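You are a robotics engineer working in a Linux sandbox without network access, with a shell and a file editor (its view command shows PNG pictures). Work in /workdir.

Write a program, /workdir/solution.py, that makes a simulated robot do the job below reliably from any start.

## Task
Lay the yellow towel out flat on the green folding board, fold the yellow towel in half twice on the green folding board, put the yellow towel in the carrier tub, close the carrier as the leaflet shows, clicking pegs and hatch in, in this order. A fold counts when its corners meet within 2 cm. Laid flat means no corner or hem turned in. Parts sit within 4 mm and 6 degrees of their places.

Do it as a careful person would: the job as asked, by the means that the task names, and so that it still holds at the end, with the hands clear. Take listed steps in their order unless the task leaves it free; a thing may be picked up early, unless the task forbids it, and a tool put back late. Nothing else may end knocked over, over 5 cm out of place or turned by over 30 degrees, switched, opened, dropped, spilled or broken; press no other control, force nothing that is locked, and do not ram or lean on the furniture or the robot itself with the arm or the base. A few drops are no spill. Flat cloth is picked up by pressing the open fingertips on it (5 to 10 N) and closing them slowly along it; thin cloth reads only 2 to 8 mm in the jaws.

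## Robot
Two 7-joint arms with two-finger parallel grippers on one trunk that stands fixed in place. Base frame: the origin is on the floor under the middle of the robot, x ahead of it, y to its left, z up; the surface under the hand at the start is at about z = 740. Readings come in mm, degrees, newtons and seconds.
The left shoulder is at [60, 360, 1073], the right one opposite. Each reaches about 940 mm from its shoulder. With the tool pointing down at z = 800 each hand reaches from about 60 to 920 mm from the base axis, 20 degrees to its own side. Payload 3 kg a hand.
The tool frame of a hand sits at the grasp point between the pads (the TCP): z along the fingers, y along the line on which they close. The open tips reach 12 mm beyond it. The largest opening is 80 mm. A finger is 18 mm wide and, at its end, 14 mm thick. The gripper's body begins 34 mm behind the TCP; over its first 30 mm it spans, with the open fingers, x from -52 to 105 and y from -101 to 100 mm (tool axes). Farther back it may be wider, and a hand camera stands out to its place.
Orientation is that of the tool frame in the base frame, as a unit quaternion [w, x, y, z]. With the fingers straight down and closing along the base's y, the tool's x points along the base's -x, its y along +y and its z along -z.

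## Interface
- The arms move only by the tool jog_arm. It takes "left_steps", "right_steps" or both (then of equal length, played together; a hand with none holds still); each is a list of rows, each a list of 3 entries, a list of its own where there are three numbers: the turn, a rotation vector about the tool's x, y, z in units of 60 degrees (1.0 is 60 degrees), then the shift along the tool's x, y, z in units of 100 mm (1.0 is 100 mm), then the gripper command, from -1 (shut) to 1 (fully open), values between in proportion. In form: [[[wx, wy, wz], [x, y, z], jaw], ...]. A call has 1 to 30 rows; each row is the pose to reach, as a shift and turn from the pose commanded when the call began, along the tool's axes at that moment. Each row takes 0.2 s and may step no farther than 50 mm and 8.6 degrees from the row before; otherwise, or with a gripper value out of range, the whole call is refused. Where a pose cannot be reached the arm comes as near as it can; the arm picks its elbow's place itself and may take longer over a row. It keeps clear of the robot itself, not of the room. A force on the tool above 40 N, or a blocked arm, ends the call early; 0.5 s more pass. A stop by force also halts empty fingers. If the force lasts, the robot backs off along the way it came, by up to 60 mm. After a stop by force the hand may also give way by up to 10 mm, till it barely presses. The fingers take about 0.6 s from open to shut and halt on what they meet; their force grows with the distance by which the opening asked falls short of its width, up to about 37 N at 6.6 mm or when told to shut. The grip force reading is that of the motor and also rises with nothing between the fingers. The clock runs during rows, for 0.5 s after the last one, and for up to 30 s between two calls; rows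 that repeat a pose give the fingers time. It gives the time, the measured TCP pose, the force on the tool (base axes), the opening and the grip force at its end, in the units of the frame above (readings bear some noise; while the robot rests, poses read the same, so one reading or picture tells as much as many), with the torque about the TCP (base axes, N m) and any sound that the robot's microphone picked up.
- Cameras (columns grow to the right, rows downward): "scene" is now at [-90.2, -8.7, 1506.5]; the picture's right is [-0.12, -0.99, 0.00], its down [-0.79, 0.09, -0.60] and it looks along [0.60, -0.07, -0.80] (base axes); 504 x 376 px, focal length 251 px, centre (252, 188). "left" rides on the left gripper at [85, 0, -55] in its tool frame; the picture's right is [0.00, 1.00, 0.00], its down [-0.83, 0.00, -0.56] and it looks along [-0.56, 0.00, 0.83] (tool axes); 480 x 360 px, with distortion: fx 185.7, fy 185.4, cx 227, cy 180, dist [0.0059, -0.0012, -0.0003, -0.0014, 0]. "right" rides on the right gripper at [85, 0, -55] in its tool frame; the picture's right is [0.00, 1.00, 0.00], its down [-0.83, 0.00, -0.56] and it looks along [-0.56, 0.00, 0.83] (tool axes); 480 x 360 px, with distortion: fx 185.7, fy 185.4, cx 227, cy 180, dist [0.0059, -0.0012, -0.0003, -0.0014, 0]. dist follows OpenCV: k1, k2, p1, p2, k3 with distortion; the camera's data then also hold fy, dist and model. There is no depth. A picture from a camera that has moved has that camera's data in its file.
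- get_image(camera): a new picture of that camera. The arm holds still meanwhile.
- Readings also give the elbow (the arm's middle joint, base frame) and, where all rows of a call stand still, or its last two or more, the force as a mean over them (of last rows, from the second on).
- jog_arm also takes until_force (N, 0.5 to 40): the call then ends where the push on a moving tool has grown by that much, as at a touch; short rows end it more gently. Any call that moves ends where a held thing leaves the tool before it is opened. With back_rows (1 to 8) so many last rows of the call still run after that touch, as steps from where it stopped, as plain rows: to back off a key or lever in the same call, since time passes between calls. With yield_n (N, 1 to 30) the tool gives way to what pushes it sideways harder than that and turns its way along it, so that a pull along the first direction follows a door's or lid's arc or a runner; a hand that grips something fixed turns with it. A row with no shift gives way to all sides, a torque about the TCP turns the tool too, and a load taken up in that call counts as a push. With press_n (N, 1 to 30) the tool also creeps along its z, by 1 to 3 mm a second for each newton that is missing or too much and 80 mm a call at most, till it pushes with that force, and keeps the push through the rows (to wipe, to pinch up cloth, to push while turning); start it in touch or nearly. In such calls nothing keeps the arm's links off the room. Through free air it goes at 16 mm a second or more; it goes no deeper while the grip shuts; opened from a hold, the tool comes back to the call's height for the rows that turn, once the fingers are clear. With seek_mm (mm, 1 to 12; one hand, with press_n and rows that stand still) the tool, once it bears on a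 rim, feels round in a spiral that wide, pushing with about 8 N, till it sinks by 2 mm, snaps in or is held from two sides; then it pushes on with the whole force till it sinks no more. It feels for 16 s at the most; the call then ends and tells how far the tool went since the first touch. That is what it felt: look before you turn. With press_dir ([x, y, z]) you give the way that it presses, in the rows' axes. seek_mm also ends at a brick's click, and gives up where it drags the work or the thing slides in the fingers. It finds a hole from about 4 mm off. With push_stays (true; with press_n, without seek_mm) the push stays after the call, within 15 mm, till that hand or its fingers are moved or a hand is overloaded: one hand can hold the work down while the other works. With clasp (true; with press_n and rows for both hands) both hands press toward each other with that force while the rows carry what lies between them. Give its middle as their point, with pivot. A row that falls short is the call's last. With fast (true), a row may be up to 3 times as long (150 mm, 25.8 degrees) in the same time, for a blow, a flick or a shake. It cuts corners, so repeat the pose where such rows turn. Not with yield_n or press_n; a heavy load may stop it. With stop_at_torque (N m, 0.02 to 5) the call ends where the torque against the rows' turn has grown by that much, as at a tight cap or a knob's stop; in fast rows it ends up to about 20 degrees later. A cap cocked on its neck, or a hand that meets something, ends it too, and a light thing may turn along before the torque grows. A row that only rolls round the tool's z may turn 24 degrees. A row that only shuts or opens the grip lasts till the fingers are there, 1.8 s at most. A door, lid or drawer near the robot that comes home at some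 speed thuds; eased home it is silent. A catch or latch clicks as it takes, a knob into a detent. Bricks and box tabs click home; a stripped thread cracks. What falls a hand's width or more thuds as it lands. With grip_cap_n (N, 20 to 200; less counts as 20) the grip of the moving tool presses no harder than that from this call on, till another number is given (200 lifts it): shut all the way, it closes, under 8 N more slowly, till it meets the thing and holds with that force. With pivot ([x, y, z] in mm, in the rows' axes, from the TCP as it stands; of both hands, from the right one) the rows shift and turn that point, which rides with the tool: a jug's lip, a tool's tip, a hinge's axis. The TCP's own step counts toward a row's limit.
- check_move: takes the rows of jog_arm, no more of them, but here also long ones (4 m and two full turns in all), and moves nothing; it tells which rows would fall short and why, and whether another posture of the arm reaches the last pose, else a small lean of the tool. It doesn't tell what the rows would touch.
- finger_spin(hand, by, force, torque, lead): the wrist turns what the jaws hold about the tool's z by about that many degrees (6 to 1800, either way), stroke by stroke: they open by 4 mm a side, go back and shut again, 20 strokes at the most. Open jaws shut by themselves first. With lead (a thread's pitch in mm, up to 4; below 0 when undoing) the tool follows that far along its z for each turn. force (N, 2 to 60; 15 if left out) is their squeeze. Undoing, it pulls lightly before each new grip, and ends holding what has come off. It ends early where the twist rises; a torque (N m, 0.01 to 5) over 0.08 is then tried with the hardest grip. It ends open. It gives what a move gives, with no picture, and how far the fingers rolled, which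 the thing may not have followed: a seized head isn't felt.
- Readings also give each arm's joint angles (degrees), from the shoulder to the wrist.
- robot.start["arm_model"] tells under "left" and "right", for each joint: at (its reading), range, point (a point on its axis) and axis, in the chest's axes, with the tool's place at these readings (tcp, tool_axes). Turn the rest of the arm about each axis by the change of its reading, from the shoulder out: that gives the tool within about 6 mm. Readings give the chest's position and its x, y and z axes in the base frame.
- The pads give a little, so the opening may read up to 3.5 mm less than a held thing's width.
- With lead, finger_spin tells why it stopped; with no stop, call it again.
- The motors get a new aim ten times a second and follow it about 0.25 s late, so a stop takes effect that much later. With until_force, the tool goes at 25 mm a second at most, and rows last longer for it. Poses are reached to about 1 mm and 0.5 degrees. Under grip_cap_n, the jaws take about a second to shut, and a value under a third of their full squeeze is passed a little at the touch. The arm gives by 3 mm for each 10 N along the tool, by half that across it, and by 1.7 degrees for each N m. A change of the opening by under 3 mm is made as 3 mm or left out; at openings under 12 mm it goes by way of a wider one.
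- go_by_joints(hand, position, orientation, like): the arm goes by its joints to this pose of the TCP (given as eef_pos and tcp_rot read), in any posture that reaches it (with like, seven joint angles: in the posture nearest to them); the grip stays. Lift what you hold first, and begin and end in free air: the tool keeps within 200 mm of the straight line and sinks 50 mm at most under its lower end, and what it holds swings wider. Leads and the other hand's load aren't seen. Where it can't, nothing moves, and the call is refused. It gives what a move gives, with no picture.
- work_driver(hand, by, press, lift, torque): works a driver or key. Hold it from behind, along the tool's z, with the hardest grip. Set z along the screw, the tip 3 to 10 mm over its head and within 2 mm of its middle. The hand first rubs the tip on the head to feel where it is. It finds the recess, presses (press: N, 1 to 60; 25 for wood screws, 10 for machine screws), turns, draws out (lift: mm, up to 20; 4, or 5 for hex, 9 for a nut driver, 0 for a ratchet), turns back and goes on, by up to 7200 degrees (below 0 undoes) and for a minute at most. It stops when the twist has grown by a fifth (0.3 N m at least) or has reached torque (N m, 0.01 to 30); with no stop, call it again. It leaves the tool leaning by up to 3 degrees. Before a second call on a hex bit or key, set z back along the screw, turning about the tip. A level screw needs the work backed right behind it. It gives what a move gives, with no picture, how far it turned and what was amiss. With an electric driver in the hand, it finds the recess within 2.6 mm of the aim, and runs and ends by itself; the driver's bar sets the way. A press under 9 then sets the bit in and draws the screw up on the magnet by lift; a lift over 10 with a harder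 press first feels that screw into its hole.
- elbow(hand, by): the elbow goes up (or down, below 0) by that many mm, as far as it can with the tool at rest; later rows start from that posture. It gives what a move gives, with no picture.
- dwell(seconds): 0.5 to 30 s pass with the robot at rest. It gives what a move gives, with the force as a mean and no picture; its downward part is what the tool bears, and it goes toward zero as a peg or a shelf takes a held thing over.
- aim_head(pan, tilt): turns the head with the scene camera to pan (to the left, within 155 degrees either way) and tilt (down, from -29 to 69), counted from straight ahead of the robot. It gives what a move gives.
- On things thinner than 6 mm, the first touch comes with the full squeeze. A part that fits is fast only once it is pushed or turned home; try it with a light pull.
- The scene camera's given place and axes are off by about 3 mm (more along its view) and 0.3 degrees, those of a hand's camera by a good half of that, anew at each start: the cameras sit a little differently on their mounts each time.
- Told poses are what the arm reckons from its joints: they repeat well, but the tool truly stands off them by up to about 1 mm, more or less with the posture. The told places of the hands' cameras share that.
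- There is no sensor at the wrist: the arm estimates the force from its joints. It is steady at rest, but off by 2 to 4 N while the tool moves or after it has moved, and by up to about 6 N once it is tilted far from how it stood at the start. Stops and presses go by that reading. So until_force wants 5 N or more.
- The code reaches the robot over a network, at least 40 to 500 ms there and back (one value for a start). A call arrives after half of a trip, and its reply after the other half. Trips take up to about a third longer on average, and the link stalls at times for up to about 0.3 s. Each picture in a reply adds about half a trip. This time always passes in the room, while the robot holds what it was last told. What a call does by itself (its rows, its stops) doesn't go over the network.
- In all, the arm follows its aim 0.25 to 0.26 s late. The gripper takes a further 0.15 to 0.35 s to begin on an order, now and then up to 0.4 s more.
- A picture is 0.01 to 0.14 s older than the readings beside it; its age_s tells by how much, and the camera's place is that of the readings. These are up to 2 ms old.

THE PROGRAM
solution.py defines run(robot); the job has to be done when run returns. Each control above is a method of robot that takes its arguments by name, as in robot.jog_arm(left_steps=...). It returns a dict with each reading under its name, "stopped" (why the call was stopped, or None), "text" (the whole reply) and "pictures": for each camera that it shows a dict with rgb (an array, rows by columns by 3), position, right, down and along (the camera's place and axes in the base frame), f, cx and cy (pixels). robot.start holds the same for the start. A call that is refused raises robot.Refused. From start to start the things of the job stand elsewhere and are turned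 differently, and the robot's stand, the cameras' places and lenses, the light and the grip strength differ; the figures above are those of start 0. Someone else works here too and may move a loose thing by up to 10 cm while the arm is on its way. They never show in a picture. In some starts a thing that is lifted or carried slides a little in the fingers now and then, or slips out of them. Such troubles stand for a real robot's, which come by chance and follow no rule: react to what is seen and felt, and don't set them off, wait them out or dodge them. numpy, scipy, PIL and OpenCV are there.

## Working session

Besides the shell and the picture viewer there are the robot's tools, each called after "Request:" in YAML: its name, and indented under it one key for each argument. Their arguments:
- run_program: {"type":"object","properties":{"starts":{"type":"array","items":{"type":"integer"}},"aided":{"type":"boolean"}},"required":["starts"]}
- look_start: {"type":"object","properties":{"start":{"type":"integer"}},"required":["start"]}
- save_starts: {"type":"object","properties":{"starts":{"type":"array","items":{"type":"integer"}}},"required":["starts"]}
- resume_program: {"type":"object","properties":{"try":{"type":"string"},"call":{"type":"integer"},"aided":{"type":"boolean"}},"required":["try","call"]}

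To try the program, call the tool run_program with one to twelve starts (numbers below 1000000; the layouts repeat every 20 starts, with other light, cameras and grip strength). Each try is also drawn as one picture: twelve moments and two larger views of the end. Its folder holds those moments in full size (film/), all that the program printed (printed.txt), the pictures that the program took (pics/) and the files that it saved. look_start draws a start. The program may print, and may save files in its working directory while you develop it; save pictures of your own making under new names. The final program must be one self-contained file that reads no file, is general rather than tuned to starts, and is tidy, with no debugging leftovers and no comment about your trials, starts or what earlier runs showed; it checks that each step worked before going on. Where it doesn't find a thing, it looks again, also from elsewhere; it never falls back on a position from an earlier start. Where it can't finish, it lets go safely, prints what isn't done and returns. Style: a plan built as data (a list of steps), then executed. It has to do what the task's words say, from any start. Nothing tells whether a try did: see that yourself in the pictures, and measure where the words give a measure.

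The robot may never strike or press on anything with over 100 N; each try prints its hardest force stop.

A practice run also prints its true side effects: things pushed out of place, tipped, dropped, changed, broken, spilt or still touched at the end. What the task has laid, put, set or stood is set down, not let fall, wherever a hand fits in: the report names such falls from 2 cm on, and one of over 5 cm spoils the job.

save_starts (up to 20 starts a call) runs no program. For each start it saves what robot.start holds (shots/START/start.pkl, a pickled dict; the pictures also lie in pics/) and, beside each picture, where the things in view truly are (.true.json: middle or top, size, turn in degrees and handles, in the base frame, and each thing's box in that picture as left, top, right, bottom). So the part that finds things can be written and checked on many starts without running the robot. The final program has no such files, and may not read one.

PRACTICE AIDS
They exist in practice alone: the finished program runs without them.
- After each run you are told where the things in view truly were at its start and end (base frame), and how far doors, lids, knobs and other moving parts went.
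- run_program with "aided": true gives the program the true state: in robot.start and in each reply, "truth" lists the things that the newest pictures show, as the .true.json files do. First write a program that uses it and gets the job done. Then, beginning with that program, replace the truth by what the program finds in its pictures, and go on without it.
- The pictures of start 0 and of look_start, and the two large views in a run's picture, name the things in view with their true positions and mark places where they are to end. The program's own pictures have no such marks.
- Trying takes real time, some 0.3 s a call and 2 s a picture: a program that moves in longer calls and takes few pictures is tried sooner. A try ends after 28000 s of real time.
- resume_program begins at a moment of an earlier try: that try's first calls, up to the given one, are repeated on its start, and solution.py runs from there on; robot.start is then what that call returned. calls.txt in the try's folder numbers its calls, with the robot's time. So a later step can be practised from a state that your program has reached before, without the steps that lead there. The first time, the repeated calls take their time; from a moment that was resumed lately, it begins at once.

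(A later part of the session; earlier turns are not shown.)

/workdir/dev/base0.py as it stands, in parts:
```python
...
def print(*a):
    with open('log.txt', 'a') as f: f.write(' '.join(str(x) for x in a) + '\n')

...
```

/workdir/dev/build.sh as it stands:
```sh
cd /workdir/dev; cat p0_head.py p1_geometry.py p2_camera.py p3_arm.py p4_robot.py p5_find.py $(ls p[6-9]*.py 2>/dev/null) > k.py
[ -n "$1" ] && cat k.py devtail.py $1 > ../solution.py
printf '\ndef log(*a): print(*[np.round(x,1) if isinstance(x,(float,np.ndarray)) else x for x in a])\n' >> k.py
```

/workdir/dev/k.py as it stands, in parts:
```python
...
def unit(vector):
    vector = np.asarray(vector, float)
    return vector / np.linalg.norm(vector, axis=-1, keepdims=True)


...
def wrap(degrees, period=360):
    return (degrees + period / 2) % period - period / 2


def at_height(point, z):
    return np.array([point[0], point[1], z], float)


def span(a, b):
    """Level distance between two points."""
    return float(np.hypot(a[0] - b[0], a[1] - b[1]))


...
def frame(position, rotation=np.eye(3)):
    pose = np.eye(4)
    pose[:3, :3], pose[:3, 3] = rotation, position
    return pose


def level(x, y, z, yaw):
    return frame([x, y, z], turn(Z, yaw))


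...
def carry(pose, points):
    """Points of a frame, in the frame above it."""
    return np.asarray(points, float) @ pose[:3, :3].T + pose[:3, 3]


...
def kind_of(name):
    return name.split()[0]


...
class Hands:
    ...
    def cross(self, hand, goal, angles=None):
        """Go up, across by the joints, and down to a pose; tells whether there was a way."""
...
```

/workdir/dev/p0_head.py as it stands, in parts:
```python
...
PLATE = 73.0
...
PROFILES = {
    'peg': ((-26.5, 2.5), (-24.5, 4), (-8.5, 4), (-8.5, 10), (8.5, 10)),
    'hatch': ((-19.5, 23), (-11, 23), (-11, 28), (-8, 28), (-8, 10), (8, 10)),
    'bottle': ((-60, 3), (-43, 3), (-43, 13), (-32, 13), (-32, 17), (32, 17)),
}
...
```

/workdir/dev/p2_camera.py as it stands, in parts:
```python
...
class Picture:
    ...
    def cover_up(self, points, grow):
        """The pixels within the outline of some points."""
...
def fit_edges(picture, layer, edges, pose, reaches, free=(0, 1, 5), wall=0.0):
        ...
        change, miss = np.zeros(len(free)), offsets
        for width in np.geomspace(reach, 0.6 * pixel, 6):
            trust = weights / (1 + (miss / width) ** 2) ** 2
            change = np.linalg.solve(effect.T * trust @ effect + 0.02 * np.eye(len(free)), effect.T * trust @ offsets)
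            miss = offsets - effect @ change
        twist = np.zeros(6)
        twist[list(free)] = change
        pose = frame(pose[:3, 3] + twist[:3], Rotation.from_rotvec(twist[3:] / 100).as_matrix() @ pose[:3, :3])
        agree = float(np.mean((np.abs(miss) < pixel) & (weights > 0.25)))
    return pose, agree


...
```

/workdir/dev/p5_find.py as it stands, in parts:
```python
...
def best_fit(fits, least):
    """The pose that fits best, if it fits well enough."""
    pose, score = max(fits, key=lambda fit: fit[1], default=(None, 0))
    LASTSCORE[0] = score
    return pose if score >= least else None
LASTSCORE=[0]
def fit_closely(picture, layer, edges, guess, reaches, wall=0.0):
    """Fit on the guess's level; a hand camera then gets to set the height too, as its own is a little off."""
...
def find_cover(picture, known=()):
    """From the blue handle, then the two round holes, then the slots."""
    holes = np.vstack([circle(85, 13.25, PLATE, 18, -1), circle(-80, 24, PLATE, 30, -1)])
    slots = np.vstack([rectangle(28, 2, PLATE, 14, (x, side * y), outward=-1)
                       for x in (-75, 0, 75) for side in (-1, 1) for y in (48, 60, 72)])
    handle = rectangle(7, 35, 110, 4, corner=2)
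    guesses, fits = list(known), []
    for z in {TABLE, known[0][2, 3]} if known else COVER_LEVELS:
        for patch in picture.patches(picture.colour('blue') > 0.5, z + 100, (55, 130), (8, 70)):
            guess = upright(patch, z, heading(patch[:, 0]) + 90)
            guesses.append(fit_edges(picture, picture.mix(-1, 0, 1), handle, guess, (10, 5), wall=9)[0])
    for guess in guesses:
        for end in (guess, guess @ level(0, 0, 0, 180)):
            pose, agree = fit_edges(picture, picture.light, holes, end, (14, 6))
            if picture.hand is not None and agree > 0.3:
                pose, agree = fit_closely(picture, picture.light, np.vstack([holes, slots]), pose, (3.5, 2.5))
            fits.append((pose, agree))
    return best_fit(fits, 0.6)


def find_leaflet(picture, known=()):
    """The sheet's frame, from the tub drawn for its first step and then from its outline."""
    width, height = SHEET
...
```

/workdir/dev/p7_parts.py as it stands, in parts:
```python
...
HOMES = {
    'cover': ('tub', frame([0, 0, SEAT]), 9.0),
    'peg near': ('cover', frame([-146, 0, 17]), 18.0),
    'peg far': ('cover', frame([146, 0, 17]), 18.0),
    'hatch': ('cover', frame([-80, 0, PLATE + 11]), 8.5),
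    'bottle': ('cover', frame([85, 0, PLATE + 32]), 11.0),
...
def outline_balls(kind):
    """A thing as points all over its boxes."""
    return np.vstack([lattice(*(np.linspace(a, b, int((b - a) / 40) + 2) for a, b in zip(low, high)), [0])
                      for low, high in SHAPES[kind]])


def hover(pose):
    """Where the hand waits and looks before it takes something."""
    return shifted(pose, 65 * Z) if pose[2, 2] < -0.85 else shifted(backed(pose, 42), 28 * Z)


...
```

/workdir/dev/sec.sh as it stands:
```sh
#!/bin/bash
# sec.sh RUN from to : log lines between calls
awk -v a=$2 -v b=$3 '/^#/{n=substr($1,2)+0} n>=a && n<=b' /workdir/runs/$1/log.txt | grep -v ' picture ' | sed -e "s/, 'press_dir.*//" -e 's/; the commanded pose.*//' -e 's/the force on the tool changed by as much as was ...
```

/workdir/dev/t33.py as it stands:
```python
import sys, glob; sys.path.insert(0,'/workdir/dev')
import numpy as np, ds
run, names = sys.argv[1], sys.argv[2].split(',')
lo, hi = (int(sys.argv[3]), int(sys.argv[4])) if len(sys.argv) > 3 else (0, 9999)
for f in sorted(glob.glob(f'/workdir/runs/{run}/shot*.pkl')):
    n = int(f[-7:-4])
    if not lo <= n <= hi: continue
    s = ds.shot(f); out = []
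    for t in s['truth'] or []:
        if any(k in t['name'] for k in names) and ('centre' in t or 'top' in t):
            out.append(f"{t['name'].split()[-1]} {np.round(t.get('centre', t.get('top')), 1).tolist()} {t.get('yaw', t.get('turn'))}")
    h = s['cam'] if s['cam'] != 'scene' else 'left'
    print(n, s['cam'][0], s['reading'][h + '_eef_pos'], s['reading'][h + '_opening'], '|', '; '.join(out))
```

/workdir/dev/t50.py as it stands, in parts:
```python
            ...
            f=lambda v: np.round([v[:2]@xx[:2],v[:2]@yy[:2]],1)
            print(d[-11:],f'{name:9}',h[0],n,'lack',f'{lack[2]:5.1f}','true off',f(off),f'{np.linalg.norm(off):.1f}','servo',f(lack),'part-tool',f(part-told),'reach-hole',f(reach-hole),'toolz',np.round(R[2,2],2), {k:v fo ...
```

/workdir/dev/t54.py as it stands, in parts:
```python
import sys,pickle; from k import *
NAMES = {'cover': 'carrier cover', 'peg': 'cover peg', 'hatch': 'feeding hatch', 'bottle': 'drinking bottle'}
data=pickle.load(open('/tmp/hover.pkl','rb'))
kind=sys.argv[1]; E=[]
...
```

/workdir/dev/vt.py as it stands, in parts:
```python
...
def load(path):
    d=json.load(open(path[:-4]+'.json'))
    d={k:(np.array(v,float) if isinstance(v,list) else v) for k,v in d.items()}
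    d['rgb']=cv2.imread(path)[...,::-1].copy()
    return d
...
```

```bash
cd /workdir; dev/sec.sh 037_start45 188 197 150; dev/sec.sh 037_start57 364 377 150;  python3 dev/t33.py 037_start57 bottle 355 392 | cut -c1-200; grep -h -B1 'limit at' runs/037_start49/log.txt runs/037_start58/log.txt | cut -c1-170
```

```text
PLAN cover direct inf best 1.5 right [587.1,135.5,756.] take z [0,0,-10] 0.0 put z [0,0,-10] 0.0 w 14 40
#189 t368 go_ r [614.3,-295.2,906.8] F [-2,2,1] op 79.8 g 0 J [11,15,-5,126,2,39,2]  
CORR cover [-0.1,0.4,0.] 0.1 95.6
#191 t369 jog r [614.4,-295.2,906.7] F [-2,1,0] op 39.8 g 0 J [11,15,-5,125,2,40,2]  
#192 t371 jog r [614.5,-294.4,868.4] F [1,0,0] op 39.8 g 0 J [11,20,-4,126,3,35,1]  {'until_force': 12}
#193 t373 jog r [614.6,-295.2,842.1] F [-2,1,0] op 39.8 g 0 J [11,23,-4,126,3,32,1]  {'until_force': 10}
#194 t376 jog r [614.7,-295.,842.3] F [-3,1,-1] op 13.8 g 33 J [11,23,-4,125,3,32,1]  
#195 t378 jog r [614.,-295.,884.7] F [1,0,1] op 0.0 g 26 J [11,18,-4,126,2,37,1]  
    | stopped in row 7 (right hand): the held thing left the tool
TROUBLE Trouble('the right hand was stopped in row 7 (right hand): the held thing left the tool
#196 t380 jog r [614.,-295.,884.7] F [1,0,0] op 40.2 g 0 J [11,18,-4,126,2,37,1]  
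#197 t382 jog r [614.2,-295.1,949.9] F [0,1,0] op 40.2 g 0 J [11,11,-4,124,1,46,2]  
== set the cover on the tub 197
#364 t797 go_ r [469.4,295.,1002.5] F [2,1,2] op 79.9 g 0 J [59,39,-9,77,45,59,90]  
PLAN bottle direct 0.4 best 0.4 right home take z [-3,3,-9] 0.0 put z [-3,9,-4] 0.3 w 34.0 54.0
#366 t805 go_ r [751.2,-279.,1026.5] F [2,1,1] op 79.9 g 0 J [-7,47,16,54,5,98,-136]  
#367 t808 jog r [751.7,-279.,821.9] F [2,0,0] op 79.9 g 0 J [-7,58,15,66,3,77,-141]  
CORR bottle [-0.4,1.6,0.] 0.5 71.9
#369 t809 jog r [751.4,-278.2,821.3] F [2,1,0] op 54.0 g 0 J [-7,58,15,66,3,76,-140]  
#370 t811 jog r [750.8,-278.,783.5] F [2,2,2] op 54.0 g 0 J [-7,62,15,64,3,74,-141]  {'until_force': 12}
#371 t813 jog r [750.6,-278.5,757.3] F [2,2,1] op 54.0 g 0 J [-6,65,15,62,2,73,-141]  {'until_force': 10}
#372 t816 jog r [750.4,-278.4,756.5] F [2,1,0] op 32.9 g 32 J [-7,65,15,62,3,73,-141]  
#373 t818 jog r [751.3,-277.7,801.8] F [1,1,0] op 32.9 g 32 J [-7,60,15,65,3,75,-140]  
#374 t820 jog r [751.,-279.6,1040.6] F [2,0,0] op 32.9 g 33 J [-8,47,18,53,4,100,-135]  
#375 go_by_joints REFUSED it found no way there; nothing moved
#376 t822 go_ r [751.8,-238.8,1035.5] F [1,1,1] op 0.0 g 25 J [-4,48,18,52,5,99,-124] like [19, 48, 11, 61, 40, 76, -31] 
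    | heard: thud
    | stopped (right hand): the held thing left the tool
TROUBLE Trouble('the right hand was stopped (right hand): the held thing left the tool
#377 t823 jog r [751.9,-241.6,1036.5] F [1,0,0] op 54.0 g 0 J [-5,48,18,52,5,99,-124]  
362 r [748.2, -265.4, 851.4] 79.9 | bottle [728.0, -260.0, 757.0] 53.0; block [635.0, -217.0, 757.0] -90.0
365 r [469.4, 295.0, 1002.5] 79.9 | bottle [728.0, -260.0, 757.0] 53.0
368 r [751.7, -279.0, 821.9] 79.9 | bottle [728.0, -260.0, 757.0] 53.0; block [635.0, -217.0, 757.0] -90.0
381 s [161.2, 959.5, 1079.9] 39.7 | bottle [771.0, -220.0, 757.0] -74.0
386 r [800.6, -250.7, 844.2] 79.9 | bottle [771.0, -220.0, 757.0] -74.0; block [635.0, -217.0, 757.0] -90.0
390 r [782.6, -224.5, 837.8] 79.9 | bottle [771.0, -220.0, 757.0] -74.0; block [635.0, -217.0, 757.0] -90.0
    | heard: snap
    | stopped in row 4 (left hand): the force on the tool passed its limit at 52 N (the readings are from after the stop); the commanded pose is now the measured one
--
#314 t661 jog l [296.9,278.,832.] F [-2,1,21] op 0.0 g 0 J [-15,-2,61,171,109,-7,117]  {'press_n': 14, 'press_dir': [-0.19704589189340566, -0.001792308277023648, 0.980392
    | stopped in row 3 (left hand): the force on the tool passed its limit at 49 N (the readings are from after the stop); the commanded pose is now the measured one
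--
#246 t515 jog l [349.6,376.7,832.8] F [0,5,6] op 0.7 g 1 J [-141,-4,119,163,-113,-9,-87]  {'press_n': 14, 'press_dir': [-0.20893284501594972, -0.0008407760362814878, 0.97
    | stopped in row 3 (left hand): the force on the tool passed its limit at 47 N (the readings are from after the stop); the commanded pose is now the measured one
```

```bash
cd /workdir; rm -rf dev_bak3; cp -r dev dev_bak3; ls runs/037_start57 | grep -v shot; cd dev; python3 - <<'EOF'
import re
def sub(f, old, new, n=1):
    s=open(f).read(); assert s.count(old)>=1, (f, old); assert n!=1 or s.count(old)==1, (f, old, s.count(old)); open(f,'w').write(s.replace(old,new))
# hatch profile
sub('p0_head.py', "((-19.5, 23), (-11, 23), (-11, 28), (-8, 28), (-8, 10), (8, 10))", "((-19.5, 23), (-12.7, 23), (-12.7, 28), (-9.7, 28), (-9.7, 10), (8, 10))")
sub('p7_parts.py', "frame([-80, 0, PLATE + 11]), 8.5)", "frame([-80, 0, PLATE + 12.7]), 6.8)")
# cover finder
sub('p5_find.py', """            fits.append((pose, agree))
    return best_fit(fits, 0.6)
""", """            fits.append((pose, agree))
        if known and picture.hand is not None and span(guess[:3, 3], known[0][:3, 3]) < 20:
            same_end = guess @ level(0, 0, 0, 180 * (guess[:, 0] @ known[0][:, 0] < 0))
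            fits.append(fit_closely(picture, picture.light, np.vstack([holes, slots]), same_end, (5, 3.5, 2.5)))
    return best_fit(fits, 0.6)
""")
sub('p5_find.py', '''"""From the blue handle, then the two round holes, then the slots."""''', '''"""From the blue handle, then the two round holes, then the slots; those suffice once the holes are filled."""''')
sub('p2_camera.py', "agree = float(np.mean((np.abs(miss) < pixel) & (weights > 0.25)))", "agree = float(np.mean((np.abs(miss) < max(pixel, 0.9)) & (weights > 0.25)))")
EOF
sh build.sh; python3 t54.py hatch | tail -12 | cut -c1-100
cat > t60.py <<'EOF'
import sys,pickle; from k import *; import k
NAMES = {'cover': 'carrier cover', 'peg': 'cover peg', 'hatch': 'feeding hatch', 'bottle': 'drinking bottle'}
data=pickle.load(open('/tmp/hover.pkl','rb')); rng=np.random.default_rng(1); EE=[]
def vec(s): return np.array([float(x) for x in s.strip('[]').split(',')])
for run,n,what,name,extra,truth,pic in data:
    kind=kind_of(name)
    if what!='sink' or kind=='cover' or not run.startswith('037'): continue
    tcp=pic.hand[:3,3]
    c=[t for t in truth if t['name']=='carrier cover' and 'centre' in t][0]
    t=min([t for t in truth if t['name']==NAMES[kind] and 'centre' in t],key=lambda t:span(t['centre'],tcp))
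    true=level(*c['centre'][:2],793,wrap(c['yaw']+90,180)); hole=(true@HOMES[name][1])[:3,3]
    mid=(PROFILES[kind][0][0]+PROFILES[kind][-1][0])/2
    part=frame(np.array(t['centre'])-mid*Z)
    pic.seen=pic.seen&~pic.cover_up(carry(part,outline_balls(kind)[:,:3]),6)
    out=[]
    for trial in range(3):
        guess=true@level(*rng.normal(0,2.5,2),0,rng.normal(0,0.5))
        pose=find_cover(pic,[guess])
        if pose is None: out.append('none %.2f'%LASTSCORE[0]); continue
        e=(pose@HOMES[name][1])[:3,3]-hole; yy=unit(at_height(pic.hand[:3,1],0)); xx=np.cross(yy,Z)
        out.append('%s %.2f'%(np.round([e@xx,e@yy,e[2]],1),LASTSCORE[0])); EE.append([e@xx,e@yy])
    print(run[-2:],n,f'{name:9}','yaw',c['yaw'],*out)
print(np.median(np.abs(EE),0))
EOF
python3 t60.py
```

```text
calls.txt
film
film.png
log.txt
pics
printed.txt
solution.py
037_start49 366 tilt 0 z 776.0 err away/across/up [-1.   1.2 -0.2] ov 0.94 slant 33 axis.out 0.0
037_start52 293 tilt 0 z 776.0 err away/across/up [-0.  -0.9 -0.2] ov 0.81 slant 15 axis.out 0.0
037_start52 323 tilt 0 z 776.0 err away/across/up [ 0.1 -0.8 -0.2] ov 0.82 slant 15 axis.out 0.0
037_start55 309 tilt 0 z 776.0 err away/across/up [-0.5 -0.4 -0.2] ov 0.94 slant 33 axis.out 0.0
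037_start55 320 tilt 0 z 776.0 err away/across/up [-0.  -0.1 -0.2] ov 0.94 slant 33 axis.out 0.0
037_start56 320 tilt 0 z 776.0 err away/across/up [ 0.7  0.3 -0.2] ov 0.93 slant 33 axis.out 0.0
037_start56 331 tilt 0 z 776.0 err away/across/up [ 0.8  0.1 -0.2] ov 0.93 slant 33 axis.out 0.0
037_start57 336 tilt 0 z 776.0 err away/across/up [-1.2 -2.1 -0.2] ov 0.94 slant 33 axis.out 0.0
037_start58 299 tilt 0 z 776.0 err away/across/up [-2.4  0.2 -0.2] ov 0.93 slant 43 axis.out 0.0
037_start58 310 tilt 0 z 776.0 err away/across/up [-2.8 -0.2 -0.2] ov 0.93 slant 43 axis.out 0.0
037_start58 321 tilt 0 z 776.0 err away/across/up [-2.8 -0.3 -0.2] ov 0.93 slant 43 axis.out 0.0
[-0.4259139   0.12533035] [0.98395427 0.81155959]
45 287 peg near  yaw -90.0 [-0.3  0.8  0.8] 0.95 [-0.3  0.8  0.8] 0.95 [-0.3  0.8  0.8] 0.94
47 237 peg near  yaw -90.0 [-0.3  1.   0.8] 0.94 [-0.4  1.   0.8] 0.94 [-0.4  1.   0.8] 0.94
47 279 peg far   yaw -90.0 [-1.6 -0.7 -0.5] 0.97 [-1.6 -0.7 -0.5] 0.97 [-1.6 -0.7 -0.5] 0.97
48 250 peg near  yaw -90.0 [0.3 0.2 0.4] 0.82 [0.2 0.1 0.3] 0.80 [0.3 0.1 0.4] 0.80
49 300 peg near  yaw -90.0 none 0.55 none 0.55 none 0.55
49 351 peg far   yaw -90.0 [-0.6 -1.7  0.4] 0.96 [-0.6 -1.7  0.4] 0.96 [-0.6 -1.7  0.4] 0.96
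49 375 hatch     yaw -91.0 [ 0.6  0.7 -1.1] 0.91 [ 0.6  0.7 -1.1] 0.91 [ 0.6  0.7 -1.1] 0.91
49 410 bottle    yaw -91.0 [-0.5  1.8 -0.1] 0.77 [-0.5  1.8 -0.1] 0.77 [-0.5  1.8 -0.1] 0.77
52 220 peg near  yaw -90.0 [0.6 0.5 0.6] 0.96 [0.6 0.5 0.6] 0.96 [0.6 0.5 0.6] 0.96
52 277 peg far   yaw -90.0 [-1.3  0.1  0.7] 0.93 [-1.3  0.1  0.7] 0.93 [-1.3  0.1  0.7] 0.93
52 302 hatch     yaw -90.0 [-1.  -1.3 -0.1] 0.97 [-1.  -1.3 -0.1] 0.97 [-1.  -1.3 -0.1] 0.97
52 332 hatch     yaw -90.0 [-0.6 -1.  -0.2] 0.97 [-0.6 -1.  -0.2] 0.97 [-0.6 -1.  -0.2] 0.97
55 241 peg near  yaw -92.0 [0.1 1.2 1.6] 0.90 [0.1 1.2 1.6] 0.90 [0.1 1.2 1.6] 0.90
55 292 peg far   yaw -92.0 [-0.   0.7 -0.2] 1.00 [-0.   0.7 -0.2] 1.00 [-0.   0.7 -0.2] 1.00
55 329 hatch     yaw -92.0 [-0.9  1.   1.2] 0.92 [-0.9  1.   1.2] 0.92 [-0.9  1.   1.2] 0.92
55 385 bottle    yaw -92.0 [-0.3 -0.3  0.1] 0.88 [-0.3 -0.3  0.1] 0.88 [-0.3 -0.3  0.1] 0.88
56 260 peg near  yaw -90.0 [-0.3 -0.2  0.6] 0.90 [-0.3 -0.2  0.6] 0.90 [-0.3 -0.2  0.6] 0.90
56 303 peg far   yaw -90.0 [-1.3 -0.1  0.8] 0.97 [-1.3 -0.1  0.8] 0.97 [-1.3 -0.1  0.8] 0.97
56 340 hatch     yaw -90.0 [ 0.1 -0.7 -0.2] 0.92 [ 0.1 -0.7 -0.2] 0.92 [ 0.1 -0.7 -0.2] 0.92
56 395 bottle    yaw -92.0 [-0.4  0.9  0.1] 0.81 [-0.4  0.9  0.1] 0.81 [-0.4  0.9  0.1] 0.81
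56 440 bottle    yaw -94.0 [ 1.  -0.9 -0.2] 0.85 [ 1.  -0.9 -0.2] 0.85 [ 1.  -0.9 -0.2] 0.85
57 278 peg near  yaw -90.0 [-0.5 -0.4  0.6] 0.78 [-0.5 -0.4  0.6] 0.78 [-0.5 -0.4  0.6] 0.78
57 320 peg far   yaw -90.0 [-0.6  0.8  0.5] 0.97 [-0.6  0.8  0.5] 0.97 [-0.6  0.8  0.5] 0.97
57 345 hatch     yaw -90.0 [-2.4 -0.1 -0.5] 0.88 [-2.4 -0.1 -0.5] 0.88 [-2.4 -0.1 -0.5] 0.88
57 423 bottle    yaw -90.0 [ 0.  -1.6 -0.5] 0.87 [ 0.  -1.6 -0.5] 0.87 [ 0.  -1.6 -0.5] 0.87
58 237 peg near  yaw -90.0 [-1.1  1.6  0.3] 0.88 [-1.1  1.6  0.3] 0.88 [-1.1  1.6  0.3] 0.88
58 284 peg far   yaw -90.0 [0.3 0.1 0.3] 0.99 [0.3 0.1 0.3] 0.99 [0.3 0.1 0.3] 0.99
58 330 hatch     yaw -90.0 [-1.3  0.6 -0.9] 0.63 [-1.3  0.6 -0.9] 0.63 [-1.3  0.6 -0.9] 0.63
58 365 bottle    yaw -90.0 [-0.4  0.3 -0.2] 0.68 [-0.4  0.3 -0.2] 0.69 [-0.4  0.3 -0.2] 0.68
[0.55151393 0.72443131]
```

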